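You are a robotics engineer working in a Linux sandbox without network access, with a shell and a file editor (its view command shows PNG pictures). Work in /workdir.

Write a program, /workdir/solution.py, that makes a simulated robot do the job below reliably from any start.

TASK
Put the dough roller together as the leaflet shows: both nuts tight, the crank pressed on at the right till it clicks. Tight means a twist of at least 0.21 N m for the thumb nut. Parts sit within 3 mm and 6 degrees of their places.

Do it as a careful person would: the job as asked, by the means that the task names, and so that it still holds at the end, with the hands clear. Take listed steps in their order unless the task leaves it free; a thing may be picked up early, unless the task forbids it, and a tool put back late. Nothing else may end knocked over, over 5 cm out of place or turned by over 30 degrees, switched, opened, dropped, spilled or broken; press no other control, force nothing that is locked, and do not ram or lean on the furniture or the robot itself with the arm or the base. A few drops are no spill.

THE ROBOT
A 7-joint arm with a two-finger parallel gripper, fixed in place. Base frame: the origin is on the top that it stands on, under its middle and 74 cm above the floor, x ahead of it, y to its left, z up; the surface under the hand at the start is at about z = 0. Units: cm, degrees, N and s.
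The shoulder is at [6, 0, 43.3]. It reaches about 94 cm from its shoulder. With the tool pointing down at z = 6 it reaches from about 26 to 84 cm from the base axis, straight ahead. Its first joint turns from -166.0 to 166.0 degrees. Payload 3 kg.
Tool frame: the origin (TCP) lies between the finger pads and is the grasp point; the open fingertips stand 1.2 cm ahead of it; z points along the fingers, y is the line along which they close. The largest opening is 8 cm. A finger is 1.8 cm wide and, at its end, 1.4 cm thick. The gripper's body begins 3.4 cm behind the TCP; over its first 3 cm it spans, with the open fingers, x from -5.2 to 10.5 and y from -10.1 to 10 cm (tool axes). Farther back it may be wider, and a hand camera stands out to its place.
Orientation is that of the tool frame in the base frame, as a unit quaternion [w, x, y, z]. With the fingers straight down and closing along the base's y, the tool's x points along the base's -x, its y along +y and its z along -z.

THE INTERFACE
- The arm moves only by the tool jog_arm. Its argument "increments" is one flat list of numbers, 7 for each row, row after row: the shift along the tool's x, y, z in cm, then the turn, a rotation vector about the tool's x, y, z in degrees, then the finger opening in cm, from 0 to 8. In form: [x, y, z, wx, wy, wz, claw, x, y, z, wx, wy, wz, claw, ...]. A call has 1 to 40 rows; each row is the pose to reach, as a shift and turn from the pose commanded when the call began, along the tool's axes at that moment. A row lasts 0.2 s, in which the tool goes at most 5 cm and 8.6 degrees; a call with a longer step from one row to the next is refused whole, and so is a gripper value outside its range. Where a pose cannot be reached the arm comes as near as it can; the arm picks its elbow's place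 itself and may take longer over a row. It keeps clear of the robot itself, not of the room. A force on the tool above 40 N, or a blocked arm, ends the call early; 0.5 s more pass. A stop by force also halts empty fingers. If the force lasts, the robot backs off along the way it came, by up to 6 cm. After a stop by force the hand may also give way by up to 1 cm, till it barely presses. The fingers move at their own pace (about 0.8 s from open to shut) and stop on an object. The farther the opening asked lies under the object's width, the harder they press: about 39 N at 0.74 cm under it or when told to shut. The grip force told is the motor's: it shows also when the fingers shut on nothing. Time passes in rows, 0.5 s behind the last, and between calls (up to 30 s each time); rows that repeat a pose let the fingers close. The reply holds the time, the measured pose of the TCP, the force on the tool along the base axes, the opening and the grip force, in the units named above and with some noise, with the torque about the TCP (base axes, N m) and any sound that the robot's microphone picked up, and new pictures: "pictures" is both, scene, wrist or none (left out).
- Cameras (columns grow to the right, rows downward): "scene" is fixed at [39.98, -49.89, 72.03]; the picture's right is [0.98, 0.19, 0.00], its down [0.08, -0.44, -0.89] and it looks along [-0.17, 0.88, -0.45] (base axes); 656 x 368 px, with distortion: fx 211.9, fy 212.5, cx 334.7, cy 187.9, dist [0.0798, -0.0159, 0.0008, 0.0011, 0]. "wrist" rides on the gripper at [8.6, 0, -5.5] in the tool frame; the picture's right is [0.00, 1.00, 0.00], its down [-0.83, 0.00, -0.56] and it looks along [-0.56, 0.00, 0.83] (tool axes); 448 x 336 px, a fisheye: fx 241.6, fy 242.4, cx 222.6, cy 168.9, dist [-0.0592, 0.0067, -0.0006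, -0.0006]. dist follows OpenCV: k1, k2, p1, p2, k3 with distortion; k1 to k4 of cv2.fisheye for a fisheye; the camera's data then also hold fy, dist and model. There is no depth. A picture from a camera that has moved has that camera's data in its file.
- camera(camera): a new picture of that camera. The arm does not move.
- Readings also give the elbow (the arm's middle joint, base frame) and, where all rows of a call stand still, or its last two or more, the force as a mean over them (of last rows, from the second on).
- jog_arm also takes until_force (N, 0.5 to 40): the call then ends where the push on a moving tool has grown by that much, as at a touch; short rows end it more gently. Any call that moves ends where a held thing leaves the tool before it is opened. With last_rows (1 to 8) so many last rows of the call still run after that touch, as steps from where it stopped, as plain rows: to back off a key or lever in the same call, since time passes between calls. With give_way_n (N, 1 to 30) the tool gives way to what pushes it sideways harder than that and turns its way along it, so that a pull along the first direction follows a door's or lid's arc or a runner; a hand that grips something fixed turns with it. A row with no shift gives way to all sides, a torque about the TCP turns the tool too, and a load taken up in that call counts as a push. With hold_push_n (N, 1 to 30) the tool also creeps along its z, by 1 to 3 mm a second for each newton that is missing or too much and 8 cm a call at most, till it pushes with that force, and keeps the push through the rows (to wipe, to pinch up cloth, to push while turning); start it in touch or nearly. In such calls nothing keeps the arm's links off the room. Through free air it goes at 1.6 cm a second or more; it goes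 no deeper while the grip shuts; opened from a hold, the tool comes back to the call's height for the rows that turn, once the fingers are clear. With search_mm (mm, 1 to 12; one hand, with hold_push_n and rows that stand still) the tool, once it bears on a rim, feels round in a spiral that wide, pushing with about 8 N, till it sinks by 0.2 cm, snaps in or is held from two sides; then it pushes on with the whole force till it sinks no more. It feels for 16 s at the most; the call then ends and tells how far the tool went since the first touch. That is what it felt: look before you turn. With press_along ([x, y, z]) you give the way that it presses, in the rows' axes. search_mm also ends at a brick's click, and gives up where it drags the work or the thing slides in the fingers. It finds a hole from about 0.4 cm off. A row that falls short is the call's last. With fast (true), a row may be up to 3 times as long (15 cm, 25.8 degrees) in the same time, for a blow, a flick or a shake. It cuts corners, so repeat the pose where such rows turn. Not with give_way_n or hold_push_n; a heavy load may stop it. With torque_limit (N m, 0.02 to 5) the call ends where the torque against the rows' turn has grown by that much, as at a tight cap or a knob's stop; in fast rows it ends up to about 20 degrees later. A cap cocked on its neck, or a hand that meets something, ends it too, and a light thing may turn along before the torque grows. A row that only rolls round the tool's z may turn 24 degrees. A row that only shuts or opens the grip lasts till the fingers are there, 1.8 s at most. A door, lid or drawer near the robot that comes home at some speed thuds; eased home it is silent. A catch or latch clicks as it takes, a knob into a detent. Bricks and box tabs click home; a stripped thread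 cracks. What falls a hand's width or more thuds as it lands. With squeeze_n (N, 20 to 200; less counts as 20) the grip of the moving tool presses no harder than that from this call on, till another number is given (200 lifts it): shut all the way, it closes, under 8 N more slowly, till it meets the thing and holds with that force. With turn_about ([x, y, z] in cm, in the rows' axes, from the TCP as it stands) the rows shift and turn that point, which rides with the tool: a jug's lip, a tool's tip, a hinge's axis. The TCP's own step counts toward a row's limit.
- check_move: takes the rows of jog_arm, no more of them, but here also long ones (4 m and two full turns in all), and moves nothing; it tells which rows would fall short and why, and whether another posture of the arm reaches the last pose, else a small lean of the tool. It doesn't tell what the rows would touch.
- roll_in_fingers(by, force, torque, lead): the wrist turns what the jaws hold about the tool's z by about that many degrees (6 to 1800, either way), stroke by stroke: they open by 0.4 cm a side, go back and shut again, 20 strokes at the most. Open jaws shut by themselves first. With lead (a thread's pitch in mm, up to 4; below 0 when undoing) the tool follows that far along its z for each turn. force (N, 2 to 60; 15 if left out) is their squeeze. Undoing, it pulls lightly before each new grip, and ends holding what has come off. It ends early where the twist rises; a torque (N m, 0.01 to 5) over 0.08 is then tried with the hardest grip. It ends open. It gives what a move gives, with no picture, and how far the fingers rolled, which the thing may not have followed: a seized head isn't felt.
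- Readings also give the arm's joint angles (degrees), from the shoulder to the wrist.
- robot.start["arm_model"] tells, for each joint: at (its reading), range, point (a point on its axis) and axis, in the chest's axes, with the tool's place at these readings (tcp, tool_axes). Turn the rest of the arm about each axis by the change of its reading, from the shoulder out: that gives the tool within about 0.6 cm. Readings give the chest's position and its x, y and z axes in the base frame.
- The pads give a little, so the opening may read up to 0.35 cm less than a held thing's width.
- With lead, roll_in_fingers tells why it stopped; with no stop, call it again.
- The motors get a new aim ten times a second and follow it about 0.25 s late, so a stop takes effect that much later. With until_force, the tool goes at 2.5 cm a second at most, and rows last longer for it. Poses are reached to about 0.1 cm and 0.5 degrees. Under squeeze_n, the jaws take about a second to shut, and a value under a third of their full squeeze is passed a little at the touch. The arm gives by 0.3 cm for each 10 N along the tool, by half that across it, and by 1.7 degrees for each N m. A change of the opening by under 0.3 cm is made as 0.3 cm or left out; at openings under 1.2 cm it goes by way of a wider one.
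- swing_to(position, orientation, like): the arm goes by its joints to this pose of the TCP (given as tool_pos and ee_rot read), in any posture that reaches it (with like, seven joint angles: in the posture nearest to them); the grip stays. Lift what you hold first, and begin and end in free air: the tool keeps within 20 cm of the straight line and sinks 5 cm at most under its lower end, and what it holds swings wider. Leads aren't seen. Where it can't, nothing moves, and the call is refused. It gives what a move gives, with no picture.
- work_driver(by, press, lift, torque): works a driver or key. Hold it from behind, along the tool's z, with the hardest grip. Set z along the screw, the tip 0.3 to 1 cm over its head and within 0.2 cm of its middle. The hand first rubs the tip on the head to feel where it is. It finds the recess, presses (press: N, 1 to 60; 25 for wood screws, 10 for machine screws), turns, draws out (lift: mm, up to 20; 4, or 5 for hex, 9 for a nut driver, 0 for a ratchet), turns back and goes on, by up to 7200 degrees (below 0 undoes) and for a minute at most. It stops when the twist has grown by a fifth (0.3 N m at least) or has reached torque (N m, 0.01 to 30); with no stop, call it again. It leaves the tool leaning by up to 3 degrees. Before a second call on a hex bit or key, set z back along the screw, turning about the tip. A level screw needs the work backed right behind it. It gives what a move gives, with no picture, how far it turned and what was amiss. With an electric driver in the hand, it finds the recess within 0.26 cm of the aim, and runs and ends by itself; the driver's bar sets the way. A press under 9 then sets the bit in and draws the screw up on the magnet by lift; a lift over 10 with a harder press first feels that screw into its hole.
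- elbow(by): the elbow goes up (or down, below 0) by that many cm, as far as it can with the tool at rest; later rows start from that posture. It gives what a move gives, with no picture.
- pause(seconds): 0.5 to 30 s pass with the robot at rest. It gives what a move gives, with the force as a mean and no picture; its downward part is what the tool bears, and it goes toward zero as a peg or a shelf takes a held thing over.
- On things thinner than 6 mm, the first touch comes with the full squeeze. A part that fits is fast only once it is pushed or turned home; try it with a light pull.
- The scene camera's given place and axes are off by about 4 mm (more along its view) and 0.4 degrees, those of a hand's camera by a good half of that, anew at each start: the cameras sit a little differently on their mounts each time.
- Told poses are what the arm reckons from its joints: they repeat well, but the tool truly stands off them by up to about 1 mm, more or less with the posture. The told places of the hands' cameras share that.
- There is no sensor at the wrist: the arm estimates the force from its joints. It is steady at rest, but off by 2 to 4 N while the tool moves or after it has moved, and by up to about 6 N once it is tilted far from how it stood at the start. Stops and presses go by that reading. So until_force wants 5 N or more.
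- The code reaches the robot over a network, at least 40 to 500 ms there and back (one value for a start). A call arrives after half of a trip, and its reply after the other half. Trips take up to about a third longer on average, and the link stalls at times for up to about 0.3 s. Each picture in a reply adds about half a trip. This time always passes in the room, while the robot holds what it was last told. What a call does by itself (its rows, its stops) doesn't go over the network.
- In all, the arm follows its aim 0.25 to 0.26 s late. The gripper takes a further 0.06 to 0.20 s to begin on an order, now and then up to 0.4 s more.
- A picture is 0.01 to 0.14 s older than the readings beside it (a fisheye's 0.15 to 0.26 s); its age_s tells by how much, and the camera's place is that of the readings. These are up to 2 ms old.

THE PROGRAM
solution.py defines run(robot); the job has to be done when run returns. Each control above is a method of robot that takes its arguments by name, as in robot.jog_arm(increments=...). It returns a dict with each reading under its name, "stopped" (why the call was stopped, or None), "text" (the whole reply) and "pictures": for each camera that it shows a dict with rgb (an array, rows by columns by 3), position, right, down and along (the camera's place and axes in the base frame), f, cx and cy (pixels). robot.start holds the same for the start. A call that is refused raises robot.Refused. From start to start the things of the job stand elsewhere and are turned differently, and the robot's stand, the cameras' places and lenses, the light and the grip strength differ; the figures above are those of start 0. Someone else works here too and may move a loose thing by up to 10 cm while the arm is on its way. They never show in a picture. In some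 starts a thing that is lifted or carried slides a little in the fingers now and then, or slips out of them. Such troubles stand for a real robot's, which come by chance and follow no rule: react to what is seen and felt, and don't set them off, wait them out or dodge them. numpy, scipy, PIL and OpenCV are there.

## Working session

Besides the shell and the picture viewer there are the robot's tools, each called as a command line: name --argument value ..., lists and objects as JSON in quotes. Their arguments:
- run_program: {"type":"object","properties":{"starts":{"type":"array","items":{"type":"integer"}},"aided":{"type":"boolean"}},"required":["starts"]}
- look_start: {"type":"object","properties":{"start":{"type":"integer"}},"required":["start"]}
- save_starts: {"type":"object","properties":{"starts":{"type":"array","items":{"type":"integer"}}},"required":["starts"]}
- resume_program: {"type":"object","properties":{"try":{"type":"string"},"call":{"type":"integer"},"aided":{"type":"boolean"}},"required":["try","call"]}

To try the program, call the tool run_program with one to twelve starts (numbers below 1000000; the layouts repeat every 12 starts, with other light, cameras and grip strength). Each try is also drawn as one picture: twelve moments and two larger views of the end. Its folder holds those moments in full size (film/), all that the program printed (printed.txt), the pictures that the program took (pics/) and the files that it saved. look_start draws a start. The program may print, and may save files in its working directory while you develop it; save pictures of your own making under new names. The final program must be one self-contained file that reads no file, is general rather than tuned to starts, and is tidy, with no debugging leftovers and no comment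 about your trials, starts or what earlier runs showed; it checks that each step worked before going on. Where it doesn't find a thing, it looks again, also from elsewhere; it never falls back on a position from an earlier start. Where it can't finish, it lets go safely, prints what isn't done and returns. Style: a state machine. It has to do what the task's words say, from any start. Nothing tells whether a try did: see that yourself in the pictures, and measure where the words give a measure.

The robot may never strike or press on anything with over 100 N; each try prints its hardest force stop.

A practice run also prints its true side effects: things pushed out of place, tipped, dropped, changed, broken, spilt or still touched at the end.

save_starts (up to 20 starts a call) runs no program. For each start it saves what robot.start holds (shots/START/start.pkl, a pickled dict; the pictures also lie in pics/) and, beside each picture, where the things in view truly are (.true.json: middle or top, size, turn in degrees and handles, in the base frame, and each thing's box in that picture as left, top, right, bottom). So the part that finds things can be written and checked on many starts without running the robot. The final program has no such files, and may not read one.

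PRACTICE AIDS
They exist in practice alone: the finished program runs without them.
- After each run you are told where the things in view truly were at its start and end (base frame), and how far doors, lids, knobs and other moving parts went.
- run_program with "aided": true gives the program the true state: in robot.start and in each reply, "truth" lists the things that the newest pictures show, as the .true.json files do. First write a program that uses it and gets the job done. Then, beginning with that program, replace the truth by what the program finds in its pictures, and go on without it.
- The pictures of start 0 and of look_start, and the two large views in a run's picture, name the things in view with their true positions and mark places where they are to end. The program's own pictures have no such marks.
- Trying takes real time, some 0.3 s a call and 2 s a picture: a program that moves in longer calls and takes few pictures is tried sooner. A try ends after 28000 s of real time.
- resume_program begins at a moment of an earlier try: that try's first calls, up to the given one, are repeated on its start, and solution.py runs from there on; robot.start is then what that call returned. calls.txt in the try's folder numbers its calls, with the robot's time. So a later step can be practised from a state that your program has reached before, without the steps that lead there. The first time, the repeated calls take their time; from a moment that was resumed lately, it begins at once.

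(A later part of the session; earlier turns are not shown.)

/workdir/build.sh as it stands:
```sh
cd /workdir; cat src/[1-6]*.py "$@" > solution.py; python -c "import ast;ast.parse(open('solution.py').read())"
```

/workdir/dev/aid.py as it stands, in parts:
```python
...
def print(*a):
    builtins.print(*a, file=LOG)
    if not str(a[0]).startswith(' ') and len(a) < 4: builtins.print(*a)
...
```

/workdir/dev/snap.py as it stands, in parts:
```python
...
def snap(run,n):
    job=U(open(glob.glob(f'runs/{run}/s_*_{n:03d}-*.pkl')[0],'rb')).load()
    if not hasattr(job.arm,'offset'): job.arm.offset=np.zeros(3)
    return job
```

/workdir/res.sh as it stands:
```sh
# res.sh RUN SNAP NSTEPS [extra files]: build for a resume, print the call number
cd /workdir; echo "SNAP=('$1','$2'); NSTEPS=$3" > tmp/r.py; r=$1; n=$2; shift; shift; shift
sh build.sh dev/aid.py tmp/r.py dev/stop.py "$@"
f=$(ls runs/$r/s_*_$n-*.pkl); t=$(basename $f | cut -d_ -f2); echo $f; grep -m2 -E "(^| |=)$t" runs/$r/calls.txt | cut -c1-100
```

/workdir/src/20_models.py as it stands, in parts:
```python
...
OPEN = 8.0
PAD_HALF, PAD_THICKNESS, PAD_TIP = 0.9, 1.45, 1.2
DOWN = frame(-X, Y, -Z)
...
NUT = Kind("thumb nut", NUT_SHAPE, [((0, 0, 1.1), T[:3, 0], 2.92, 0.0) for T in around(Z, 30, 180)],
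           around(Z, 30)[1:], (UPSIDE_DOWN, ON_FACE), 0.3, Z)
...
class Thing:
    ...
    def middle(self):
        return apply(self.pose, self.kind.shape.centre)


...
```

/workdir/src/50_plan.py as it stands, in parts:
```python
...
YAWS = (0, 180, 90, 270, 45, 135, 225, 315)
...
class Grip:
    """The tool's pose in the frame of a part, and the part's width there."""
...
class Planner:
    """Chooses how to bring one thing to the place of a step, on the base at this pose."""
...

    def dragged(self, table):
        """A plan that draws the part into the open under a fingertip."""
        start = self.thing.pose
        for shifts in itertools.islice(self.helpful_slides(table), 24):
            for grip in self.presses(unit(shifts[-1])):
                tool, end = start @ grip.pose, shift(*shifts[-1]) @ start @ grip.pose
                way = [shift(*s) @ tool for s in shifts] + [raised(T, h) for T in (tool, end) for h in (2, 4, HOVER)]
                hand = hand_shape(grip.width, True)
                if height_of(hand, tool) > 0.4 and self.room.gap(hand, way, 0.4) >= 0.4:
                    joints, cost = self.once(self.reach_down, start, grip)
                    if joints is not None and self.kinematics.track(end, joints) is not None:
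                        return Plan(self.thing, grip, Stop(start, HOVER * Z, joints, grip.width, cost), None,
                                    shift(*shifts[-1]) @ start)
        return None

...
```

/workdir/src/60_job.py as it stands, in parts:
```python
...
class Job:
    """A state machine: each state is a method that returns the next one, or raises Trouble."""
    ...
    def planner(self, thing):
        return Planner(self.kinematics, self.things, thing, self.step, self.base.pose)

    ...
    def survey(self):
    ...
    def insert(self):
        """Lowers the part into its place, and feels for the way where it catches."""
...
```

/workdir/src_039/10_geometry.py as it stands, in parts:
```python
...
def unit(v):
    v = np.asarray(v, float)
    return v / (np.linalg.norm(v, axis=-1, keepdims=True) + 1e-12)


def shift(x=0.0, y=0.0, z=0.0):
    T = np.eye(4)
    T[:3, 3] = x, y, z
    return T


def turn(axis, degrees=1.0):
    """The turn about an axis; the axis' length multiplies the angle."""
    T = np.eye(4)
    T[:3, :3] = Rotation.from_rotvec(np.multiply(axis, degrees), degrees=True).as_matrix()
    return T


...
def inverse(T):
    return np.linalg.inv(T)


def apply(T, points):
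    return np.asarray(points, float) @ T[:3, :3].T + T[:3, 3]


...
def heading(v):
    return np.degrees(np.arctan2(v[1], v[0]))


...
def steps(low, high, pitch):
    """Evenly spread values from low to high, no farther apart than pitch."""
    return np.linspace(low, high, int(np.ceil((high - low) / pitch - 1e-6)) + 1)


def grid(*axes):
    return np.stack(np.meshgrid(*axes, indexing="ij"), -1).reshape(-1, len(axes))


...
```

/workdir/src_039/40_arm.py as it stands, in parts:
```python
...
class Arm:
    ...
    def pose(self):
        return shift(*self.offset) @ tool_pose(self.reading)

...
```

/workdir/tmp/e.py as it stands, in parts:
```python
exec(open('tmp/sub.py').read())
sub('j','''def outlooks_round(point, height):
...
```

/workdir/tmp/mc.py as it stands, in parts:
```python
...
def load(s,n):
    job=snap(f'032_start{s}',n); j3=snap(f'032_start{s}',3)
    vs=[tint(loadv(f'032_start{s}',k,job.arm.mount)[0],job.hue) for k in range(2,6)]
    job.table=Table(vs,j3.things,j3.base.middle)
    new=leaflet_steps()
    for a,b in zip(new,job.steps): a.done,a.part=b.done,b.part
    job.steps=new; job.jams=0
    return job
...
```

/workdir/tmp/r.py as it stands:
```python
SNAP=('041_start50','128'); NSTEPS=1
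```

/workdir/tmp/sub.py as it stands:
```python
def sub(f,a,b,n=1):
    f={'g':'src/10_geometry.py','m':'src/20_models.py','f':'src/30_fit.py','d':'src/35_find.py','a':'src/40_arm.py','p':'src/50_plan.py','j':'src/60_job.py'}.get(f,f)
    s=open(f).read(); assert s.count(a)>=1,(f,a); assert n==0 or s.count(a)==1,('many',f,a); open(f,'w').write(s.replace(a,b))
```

```bash
cd /workdir && ls shots | head -30 | tr '\n' ' '; ls runs/041_start50 | grep -v "^v[0-9]\|^s_" ; python - <<'E'
import pickle,glob,numpy as np
for n in range(12):
    f=glob.glob(f'runs/00[89]_start{n}/survey.pkl')[0]
    d=pickle.load(open(f,'rb'))
    seen={}
    for v in [d['start']]+list(d['views']):
        for t in v.get('truth',[]) or []:
            seen[t['name']]=t
    out=[]
    for k,t in seen.items():
        p=t.get('middle') or t.get('top')
        if p is None: continue
        r=np.hypot(p[0]-6,p[1])
        if r>70: out.append(f"{k}:{r:.0f}")
    print(n,', '.join(out))
E
```

```text
0 1 10 11 2 3 4 5 6 7 8 9 calls.txt
film
film.png
log.txt
moves.txt
pics
printed.txt
solution.py
0 
1 
2 
3 
4 
5 
6 
7 
8 
9 
10 
11 
```

```bash
cd /workdir && python - <<'E'
import pickle,glob,numpy as np
d=pickle.load(open('runs/009_start2/survey.pkl','rb'))
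print(d['views'][0].keys()); print(d['views'][0]['truth'][:2] if isinstance(d['views'][0]['truth'],list) else list(d['views'][0]['truth'].items())[:2])
E
```

```text
dict_keys(['position', 'right', 'down', 'along', 'f', 'cx', 'cy', 'fy', 'dist', 'model', 'age_s', 'rgb', 'tool_pos', 'ee_rot', 'truth'])
[{'name': 'roller base', 'centre': [41.3, -34.6, 6.5], 'size': [19.0, 15.0, 13.0], 'yaw': -65.0, 'tilt': 0, 'foot_top_z': [0.0, 13.0]}, {'name': 'bearing block', 'centre': [27.8, -27.3, 1.9], 'size': [1.8, 5.8, 3.7], 'yaw': -32.0, 'tilt': 0, 'foot_top_z': [0.0, 3.7]}]
```

```bash
cd /workdir && python - <<'E'
import pickle,glob,numpy as np
for n in range(12):
    f=glob.glob(f'runs/00[89]_start{n}/survey.pkl')[0]
    d=pickle.load(open(f,'rb'))
    seen={}
    for v in list(d['views']):
        for t in v.get('truth',[]) or []:
            p=t.get('centre')
            if p is None: continue
            seen[(t['name'],round(p[0]),round(p[1]))]=t
    out=[]
    for k,t in sorted(seen.items()):
        p=t['centre']
        r=np.hypot(p[0]-6,p[1])
        if r>70 or 'nut' in k[0]: out.append(f"{k[0]}:{r:.0f}")
    print(n,', '.join(out))
E
```

```text
0 thumb nut:72, thumb nut:78, tie bar:71
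1 bearing block:74, roller crank:83, thumb nut:81, thumb nut:77, tie bar:82, top block:76
2 bearing block:76, roller crank:78, thumb nut:84, thumb nut:79, tie bar:82
3 bearing block:71, roller crank:82, thumb nut:83, thumb nut:79, tie bar:82, top block:72
4 roller crank:80, thumb nut:82, thumb nut:77, top block:70, top block:79
5 bearing block:72, roller crank:81, thumb nut:78, thumb nut:84, tie bar:73, top block:73
6 bearing block:71, roller crank:71, thumb nut:81, thumb nut:79, tie bar:75, top block:75
7 roller crank:78, thumb nut:80, thumb nut:75, tie bar:78
8 bearing block:75, roller crank:83, thumb nut:73, thumb nut:84, tie bar:80
9 bearing block:70, roller crank:76, thumb nut:76, thumb nut:84, tie bar:81, top block:74
10 bearing block:74, roller crank:75, thumb nut:84, thumb nut:78, tie bar:78
11 roller crank:80, thumb nut:77, thumb nut:83, tie bar:81, top block:75
```

```bash
cd /workdir && cat dev/stop.py tmp/x.py; ls runs/041_start57 | grep "^s_" | sort -t_ -k3 | head -5
```

```text
_finish = Job.finish_step
LEFT = [NSTEPS]
def finish_step(self):
    nxt = _finish(self); LEFT[0] -= 1
    return nxt if LEFT[0] else None
Job.finish_step = finish_step
def PATCH(job):
    job.steps[-2],job.steps[-3]=job.steps[-2],job.steps[-3]
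    t=[t for t in job.things if t.kind is NUT and not t.seated][0]; job.forget(t,t.middle)
RESUME='search'
s_0.0_001-find_base.pkl
s_3.3_002-survey.pkl
s_73.5_003-choose.pkl
s_73.5_004-approach.pkl
s_101.3_005-grasp.pkl
```

```bash
cd /workdir && cat > tmp/x.py <<'E'
def PATCH(job):
    pass
_presses = Planner.presses
MODE = [OPEN, 0.0]
def presses(self, way):
    return (g for g in _presses(self, way) if g.width == MODE[0])
Planner.presses = presses
def plan(self):
    if not MODE: raise SystemExit
    self.step = self.steps[-2]
    nut = max((t for t in self.things if t.kind is NUT), key=lambda t: np.hypot(t.middle[0]-6, t.middle[1]))
    print('nut at', nut.middle, np.hypot(nut.middle[0]-6, nut.middle[1]), 1)
    p = self.planner(nut).dragged(self.table)
    MODE.pop(0)
    return p
Job.plan = plan
_choose = Job.choose
def choose(self):
    return _choose(self) if MODE else None
Job.choose = choose
E
sh res.sh 041_start57 003 1 tmp/x.py
```

```text
runs/041_start57/s_73.5_003-choose.pkl
34 73.5 s jog_arm
```

resume_program --try "041_start57" --call 34

```text
start 57: the program ran to its end; ended at 231 s after 77 calls; force stops 0; side effects: none; picture: runs/043_start57/film.png
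truly, at the start (base frame, cm): roller base middle [29.1, 40.9, 6.5], turned 72.0 degrees; bearing block middle [21.2, 25.8, 1.9], turned 70.0 degrees; bearing block middle [24.0, 16.4, 1.9], turned 51.0 degrees; bearing block middle [44.5, 49.4, 1.9], turned 44.0 degrees; bearing block middle [49.8, 54.8, 1.9], turned 64.0 degrees; plain roller middle [8.5, 28.0, 2.3], turned 144.0 degrees; drive roller middle [2.4, 33.6, 2.3], turned -36.0 degrees; dough shelf middle [34.4, 20.6, 3.1], turned 48.0 degrees; top block middle [38.8, 58.8, 0.8], turned 67.0 degrees; dough shelf middle [53.0, 40.8, 3.1], turned 61.0 degrees; top block middle [45.6, 62.6, 0.8], turned 39.0 degrees; tie bar middle [44.3, 71.9, 0.4], turned 51.0 degrees; thumb nut middle [59.4, 64.2, 0.8], turned 31.0 degrees; thumb nut middle [53.1, 59.3, 0.8], turned 49.0 degrees; roller crank middle [63.4, 50.1, 1.1], turned 113.0 degrees
truly, at the end (base frame, cm): roller base middle [29.0, 40.9, 6.5], turned 73.0 degrees; bearing block middle [44.5, 49.4, 1.9], turned 44.0 degrees; bearing block middle [49.5, 54.4, 1.9], turned 74.0 degrees; plain roller middle [8.5, 28.0, 2.3], turned 144.0 degrees; drive roller middle [2.4, 33.6, 2.3], turned -36.0 degrees; dough shelf middle [34.4, 20.6, 3.1], turned 48.0 degrees; top block middle [38.8, 58.8, 0.8], turned 67.0 degrees; dough shelf middle [53.0, 40.8, 3.1], turned 61.0 degrees; top block middle [45.6, 62.6, 0.8], turned 39.0 degrees; tie bar middle [44.3, 71.9, 0.4], turned 51.0 degrees; thumb nut middle [56.5, 66.6, 0.8], turned 68.0 degrees; thumb nut middle [53.1, 59.3, 0.8], turned 49.0 degrees; roller crank middle [63.4, 50.1, 1.1], turned 113.0 degrees; roller leaflet middle [7.5, 60.8, 13.3], turned 46.0 degrees
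resuming /workdir/runs/041_start57/s_73.5_003-choose.pkl
Trouble in 'drag': the thumb nut did not come along as it should
Trouble in 'drag': the thumb nut did not come along as it should
```

```bash
cd /workdir && cat runs/043_start57/log.txt | grep -v "^    look" | awk '/^    locate/{ if (++n>2) next} !/^    locate/{n=0} {print}' | cut -c1-150; cut -c1-190 runs/043_start57/moves.txt | head -14
```

```text
resuming /workdir/runs/041_start57/s_73.5_003-choose.pkl
nut at [59.44 64.26  0.8 ] 83.57648388429806 1
left thumb nut DRAG [-2.6  1.5] r88 w 8.0 [-5.2  -0.09  3.1 ] lean 34 cam+1 short None cost 0.0 2.0 0.0
    locate thumb nut sup 0.85 seen 42 [ 0.01 -0.08  0.   -0.   -0.    0.  ] match 0.75
    locate thumb nut sup 0.37 seen 40 [ 1.74  0.74  0.    0.    0.   -6.  ] match 0.40
Trouble in 'drag': the thumb nut did not come along as it should
    base  sup 0.86 seen 1507 [-0.02 -0.01  0.04 -0.    0.   -0.05] 
    locate leaflet sup 0.36 seen 348 [ 0.09 -0.03  0.   -0.   -0.    0.08] match 0.74
    locate bearing block sup 0.87 seen 122 [-0.   -0.02  0.    0.   -0.    0.25] match 0.75
    found thumb nut 1.98 [58.55 66.67  1.45] yaw -21 [-1. -0. -0.]
    base  sup 0.86 seen 1507 [-0.   -0.    0.04 -0.    0.   -0.02] 
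    locate leaflet sup 0.39 seen 403 [ 0.01  0.01  0.    0.   -0.   -0.04] match 0.71
    locate bearing block sup 0.87 seen 122 [-0. -0.  0.  0. -0.  0.] match 0.75
    tumbled match 0.79 sup 0.81 merit 0.72 ev 43.2 True [58.55 66.63  1.53] [ 0.43  0.9  -0.  ]
    tumbled match 0.77 sup 0.81 merit 0.72 ev 43.0 True [58.55 66.65  1.45] [-1. -0. -0.]
    tumbled match 0.77 sup 0.81 merit 0.71 ev 42.4 True [58.55 66.64  1.46] [-1.  0. -0.]
    tumbled match 0.30 sup 0.28 merit 0.27 ev -40.7 True [58.55 66.65  1.45] [-1. -0.  0.]
    tumbled match 0.77 sup 0.81 merit 0.71 ev 42.4 True [58.55 66.64  1.46] [ 1. -0. -0.]
    tumbled match 0.30 sup 0.28 merit 0.27 ev -40.7 True [58.55 66.65  1.45] [1. 0. 0.]
nut at [58.55 66.65  1.45] 84.87367817936968 1
left thumb nut DRAG [-7.79 -4.5 ] r89 w 0.0 [-2.92 -0.23  1.03] lean 28 cam+1 short None cost 0.0 1.6 0.0
    locate thumb nut sup 0.81 seen 37 [-0.   -0.05  0.    0.    0.    0.48] match 0.54
    locate thumb nut sup 0.02 seen 47 [-0.02  0.01  0.   -0.   -0.   -0.02] match -0.00
Trouble in 'drag': the thumb nut did not come along as it should
    base  sup 0.83 seen 1511 [-0.04  0.18  0.05 -0.    0.    0.62] 
    locate leaflet sup 0.38 seen 350 [-0.04  0.01  0.   -0.   -0.    0.08] match 0.74
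    locate bearing block sup 0.85 seen 122 [-0.   -0.01  0.    0.   -0.   -0.15] match 0.76
    found thumb nut 2.33 [56.29 66.14  0.8 ] yaw -17 [-0. -0.  1.]
    base  sup 0.85 seen 1511 [-0.    0.    0.05 -0.01  0.    0.24] 
    locate leaflet sup 0.38 seen 417 [-0.01  0.09  0.   -0.   -0.    0.53] match 0.75
    locate bearing block sup 0.75 seen 162 [-0.02 -0.01  0.    0.    0.    0.25] match 0.70
    tumbled match 0.87 sup 0.88 merit 0.78 ev 67.2 False [56.53 66.58  0.33] [-0.04 -0.01  1.  ]
    tumbled match 0.51 sup 0.53 merit 0.47 ev -3.4 False [56.52 66.15  0.68] [-0.47  0.88 -0.04]
    tumbled match 0.74 sup 0.64 merit 0.56 ev 15.2 False [56.52 66.46  0.49] [ 0.35 -0.42  0.84]
    tumbled match 0.84 sup 0.84 merit 0.74 ev 56.3 False [56.44 66.59  0.34] [-0.2   0.12  0.97]
    tumbled match 0.73 sup 0.45 merit 0.44 ev -11.0 True [56.47 66.55  0.8 ] [-0. -0.  1.]
    tumbled match 0.74 sup 0.47 merit 0.45 ev -8.0 True [56.47 66.55  0.79] [-0.  0.  1.]
    tumbled match 0.83 sup 0.83 merit 0.77 ev 64.5 True [56.49 66.57  0.81] [ 0. -0. -1.]
    tumbled match 0.74 sup 0.47 merit 0.45 ev -8.0 True [56.47 66.55  0.79] [ 0. -0.  1.]
    tumbled match 0.83 sup 0.83 merit 0.77 ev 64.5 True [56.49 66.57  0.81] [-0.  0. -1.]
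35 t=75.2 jog_arm {} [30.82 43.25 20.05] F [ 0.7 -0.7  1.1] T [ 0.29  0.22 -0.22] w 7.99 0.0  
36 t=80.8 swing_to {} [54.35 65.63 16.05] F [ 0.   0.  -1.3] T [0.12 0.   0.12] w 7.99 0.0  
37 t=83.8 jog_arm {'until_force': 10} [54.37 65.64 10.19] F [ 2.5 -0.3 -1.3] T [0.24 0.12 0.4 ] w 7.99 0.0  
38 t=84.5 jog_arm {'pictures': 'wrist'} [54.37 65.63 10.2 ] F [ 2.4 -0.3 -1.2] T [0.23 0.12 0.39] w 7.99 0.1  
39 t=90.7 jog_arm {'until_force': 6} [54.34 65.55  3.13] F [ 1.4 -0.3 -0.1] T [0.11 0.09 0.22] w 7.99 0.1  stopped in row 27: the force on the tool changed by as much as was asked; the comma
40 t=93.9 jog_arm {'hold_push_n': 8, 'press_along': [-0.5573462575593635, 0.0035387761749046676, 0.8302726216416844]} [51.79 67.1   2.6 ] F [-1.2 -3.1  5. ] T [ 0.22 -0.23 -0.03] w 7.99 0.1 
41 t=96.1 jog_arm {} [51.73 67.11  9.9 ] F [-0.8 -0.7 -3.4] T [ 0.29 -0.14  0.11] w 7.99 0.1  
42 t=97.1 jog_arm {} [51.76 67.06  9.88] F [ 1.4 -1.  -1.6] T [0.23 0.07 0.23] w 7.99 0.1  
43 t=97.8 jog_arm {'pictures': 'wrist'} [51.75 67.06  9.88] F [ 1.3 -0.9 -1.7] T [0.22 0.05 0.23] w 7.99 0.1  
44 t=98.6 jog_arm {'until_force': 15} [51.75 67.06  9.88] F [ 1.4 -1.  -1.6] T [0.23 0.05 0.23] w 7.99 0.1  
45 t=100.0 jog_arm {} [51.73 66.89 15.73] F [ 1.2 -0.2  0. ] T [0.06 0.14 0.1 ] w 7.99 0.0  
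46 t=105.3 swing_to {} [34.42 27.26 32.07] F [2. 1. 2.] T [0.07 0.28 0.  ] w 7.99 0.0  
47 t=106.0 jog_arm {'pictures': 'wrist'} [34.43 27.27 32.06] F [1.9 1.3 2. ] T [0.03 0.25 0.02] w 7.99 0.1  
48 t=106.8 jog_arm {} [34.29 27.19 32.14] F [ 1.1 -0.2  2.8] T [ 0.2   0.19 -0.04] w 7.99 0.0  
```

```bash
cd /workdir && cat tmp/sub.py && python - <<'E'
exec(open('tmp/sub.py').read())
s=open('src/50_plan.py').read()
a=s.index('    def presses(self, way):'); b=s.index('    def dragged(self, table):')
new='''    def press_points(self, way):
        """Points on top of the part at which a pull along the way does not tip it over."""
        skin, middle = apply(self.thing.pose, self.kind.skin), apply(self.thing.pose, self.kind.balance)
        ahead = (skin - middle) @ way
        foot, front = ahead[skin[:, 2] < 0.15], ahead.max()
        for lead in (0, -0.5 * front, 0.45 * front, max(front - 2, 0.6 * front)):
            off = np.linalg.norm((skin - middle - lead * way)[:, :2], axis=1)
            near = skin[off < off.min() + 0.6]
            top = near[near[:, 2] > near[:, 2].max() - 0.1].mean(0)
            if foot.min() - 0.1 < (top - middle) @ way < foot.max() - 0.8 * top[2]:
                yield top

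    def presses(self, way):
        """Grips that set the shut fingers on such a point or, to reach farther, one of the open fingers."""
        stances = [(0.0, 0, tilt, yaw) for tilt in (0, 15, -15, 28) for yaw in YAWS]
        stances += itertools.product((OPEN,), (-25, 25, -40, 40), (34, 42, 48), (0, 180))
        for top, (claw, aside, tilt, yaw) in itertools.product(self.press_points(way), stances):
            tool = turn(Z, heading(top - self.kinematics.shoulder) + aside) @ turn(Y, -tilt) @ turn(Z, yaw) @ DOWN
            across = (np.sign(tool[:3, 1] @ top) * (claw / 2 + 1.2),) if claw else (-1.4, 1.4)
            tips = apply(tool, grid((-PAD_HALF, PAD_HALF), across, (PAD_TIP,)))
            tip = tips[tips[:, 2] < tips[:, 2].min() + 0.01].mean(0)
            yield Grip(inverse(self.thing.pose) @ shift(*top - tip) @ tool, claw, 0.0)

'''
open('src/50_plan.py','w').write(s[:a]+new+s[b:])
E
sh res.sh 041_start57 003 1 tmp/x.py; cat dev/snap.py; cat > tmp/t.py <<'E'
import sys; sys.path.insert(0,'dev')
exec(open('dev/snap.py').read())
job=snap('041_start57','003')
for t in job.things:
    if t.kind.pinches:
        job.step=job.steps[0]
        p=job.planner(t)
        print(t.kind.name,[ [np.round((q-apply(t.pose,t.kind.balance))@w,2) for q in p.press_points(w)] for w in (t.pose[:3,0],t.pose[:3,1],unit(t.pose[:3,0]+t.pose[:3,1]))])
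E
python tmp/t.py 2>&1 | tail -20 | sed 's/np.float64//g'
```

```text
def sub(f,a,b,n=1):
    f={'g':'src/10_geometry.py','m':'src/20_models.py','f':'src/30_fit.py','d':'src/35_find.py','a':'src/40_arm.py','p':'src/50_plan.py','j':'src/60_job.py'}.get(f,f)
    s=open(f).read(); assert s.count(a)>=1,(f,a); assert n==0 or s.count(a)==1,('many',f,a); open(f,'w').write(s.replace(a,b))
runs/041_start57/s_73.5_003-choose.pkl
34 73.5 s jog_arm
import glob,sys,time,json,os
src=''.join(open(f).read() for f in sorted(glob.glob('src/[1-6]*.py')))
exec(compile(src,'<sol>','exec'))
exec(open('dev/draw.py').read())
np.set_printoptions(precision=2,suppress=True,linewidth=170)
def note(*a): print('   ', *a)
def log(what, name, fit, match=None): print('   ', what, name, 'sup %.2f seen %.0f' % (fit.support, fit.seen), fit.step, '' if match is None else 'match %.2f' % match)
def log_plan(st, p):
    t = p.thing
    print(st.name, 'fin' if p.lands is None else 'STG askew %.0f>%.0f to %s'%(t.kind.askew(t.pose),t.kind.askew(p.lands),p.lands[:2,3].round()) if p.leave else 'DRAG %s'%(p.lands-t.pose)[:2,3], 'r%.0f' % np.hypot(*t.middle[:2]), 'w', p.grip.width, p.grip.pose[:3, 3], 'lean %.0f cam%+d' % (lean(t.pose @ p.grip.pose), np.sign((t.pose @ p.grip.pose)[2, 0].round(2))), 'short', p.leave and p.leave.short,'out',p.take.out, 'cost %.1f %.1f %.1f' % (p.grip.cost, p.take.cost, p.leave.cost if p.leave else 0))
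class U(pickle.Unpickler):
    def persistent_load(self, n): return None if n == 'robot' else globals()[n[6:]] if n.startswith('class ') else KINDS[n]
def snap(run,n):
    job=U(open(glob.glob(f'runs/{run}/s_*_{n:03d}-*.pkl')[0],'rb')).load()
    if not hasattr(job.arm,'offset'): job.arm.offset=np.zeros(3)
    return job
Traceback (most recent call last):
  File "/workdir/tmp/t.py", line 3, in <module>
    job=snap('041_start57','003')
  File "<string>", line 14, in snap
ValueError: Unknown format code 'd' for object of type 'str'
```

```bash
cd /workdir && sed -i "s/'003')/3)/" tmp/t.py && python tmp/t.py 2>&1 | tail -20 | sed 's/np.float64//g'
```

```text
bearing block [[], [(-1.52)], [(-1.23)]]
bearing block [[], [(-1.52)], [(-1.23)]]
bearing block [[], [(-1.52)], [(-1.23)]]
bearing block [[], [(-1.52)], [(-1.23)]]
thumb nut [[(-0.65)], [(-0.65)], [(-0.67)]]
thumb nut [[(-0.65)], [(-0.65)], [(-0.67)]]
top block [[(-0.54)], [(0.0), (-1.46), (1.24)], [(0.0), (-1.24), (1.12), (1.37)]]
top block [[(-0.54)], [(-0.0), (-1.46), (1.24)], [(-0.0), (-1.24), (1.12), (1.37)]]
dough shelf [[], [], [(-3.1)]]
dough shelf [[], [], [(-3.1)]]
Traceback (most recent call last):
  File "/workdir/tmp/t.py", line 8, in <module>
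    print(t.kind.name,[ [np.round((q-apply(t.pose,t.kind.balance))@w,2) for q in p.press_points(w)] for w in (t.pose[:3,0],t.pose[:3,1],unit(t.pose[:3,0]+t.pose[:3,1]))])
                                                                                 ~~~~~~~~~~~~~~^^^
ValueError: zero-size array to reduction operation minimum which has no identity
```

resume_program --try "041_start57" --call 34

```text
start 57: the program ran to its end; ended at 121 s after 19 calls; force stops 0; side effects: none; picture: runs/044_start57/film.png
truly, at the start (base frame, cm): roller base middle [29.1, 40.9, 6.5], turned 72.0 degrees; bearing block middle [21.2, 25.8, 1.9], turned 70.0 degrees; bearing block middle [24.0, 16.4, 1.9], turned 51.0 degrees; bearing block middle [44.5, 49.4, 1.9], turned 44.0 degrees; bearing block middle [49.8, 54.8, 1.9], turned 64.0 degrees; plain roller middle [8.5, 28.0, 2.3], turned 144.0 degrees; drive roller middle [2.4, 33.6, 2.3], turned -36.0 degrees; dough shelf middle [34.4, 20.6, 3.1], turned 48.0 degrees; top block middle [38.8, 58.8, 0.8], turned 67.0 degrees; dough shelf middle [53.0, 40.8, 3.1], turned 61.0 degrees; top block middle [45.6, 62.6, 0.8], turned 39.0 degrees; tie bar middle [44.3, 71.9, 0.4], turned 51.0 degrees; thumb nut middle [59.4, 64.2, 0.8], turned 31.0 degrees; thumb nut middle [53.1, 59.3, 0.8], turned 49.0 degrees; roller crank middle [63.4, 50.1, 1.1], turned 113.0 degrees
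truly, at the end (base frame, cm): roller base middle [29.1, 40.9, 6.5], turned 72.0 degrees; bearing block middle [44.5, 49.4, 1.9], turned 44.0 degrees; bearing block middle [49.8, 54.8, 1.9], turned 64.0 degrees; plain roller middle [8.5, 28.0, 2.3], turned 144.0 degrees; drive roller middle [2.4, 33.6, 2.3], turned -36.0 degrees; dough shelf middle [53.0, 40.8, 3.1], turned 61.0 degrees; top block middle [45.6, 62.6, 0.8], turned 39.0 degrees; tie bar middle [44.3, 71.9, 0.4], turned 51.0 degrees; thumb nut middle [55.8, 68.4, 0.8], turned 31.0 degrees; thumb nut middle [53.1, 59.3, 0.8], turned 49.0 degrees; roller crank middle [63.4, 50.1, 1.1], turned 113.0 degrees
resuming /workdir/runs/041_start57/s_73.5_003-choose.pkl
```

```bash
cd /workdir && python - <<'E'
exec(open('tmp/sub.py').read())
sub('p','foot, front = ahead[skin[:, 2] < 0.15], ahead.max()','foot, front = ahead[skin[:, 2] < skin[:, 2].min() + 0.15], ahead.max()')
E
python tmp/t.py 2>&1 | tail -5 | sed 's/np.float64//g'; sh build.sh dev/aid.py
```

```text
dough shelf [[], [], [(-3.1)]]
plain roller [[(-0.0), (-4.57)], [], [(-0.0), (-2.53)]]
drive roller [[(0.08), (-5.38)], [], [(0.06), (-2.82)]]
tie bar [[(-0.0), (-4.75), (4.35), (7.52)], [(0.0), (-0.66)], [(0.0), (-2.57), (2.39), (3.38)]]
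crank [[(0.02), (-1.38), (1.57)], [(-2.86)], [(0.92), (-2.08)]]
```

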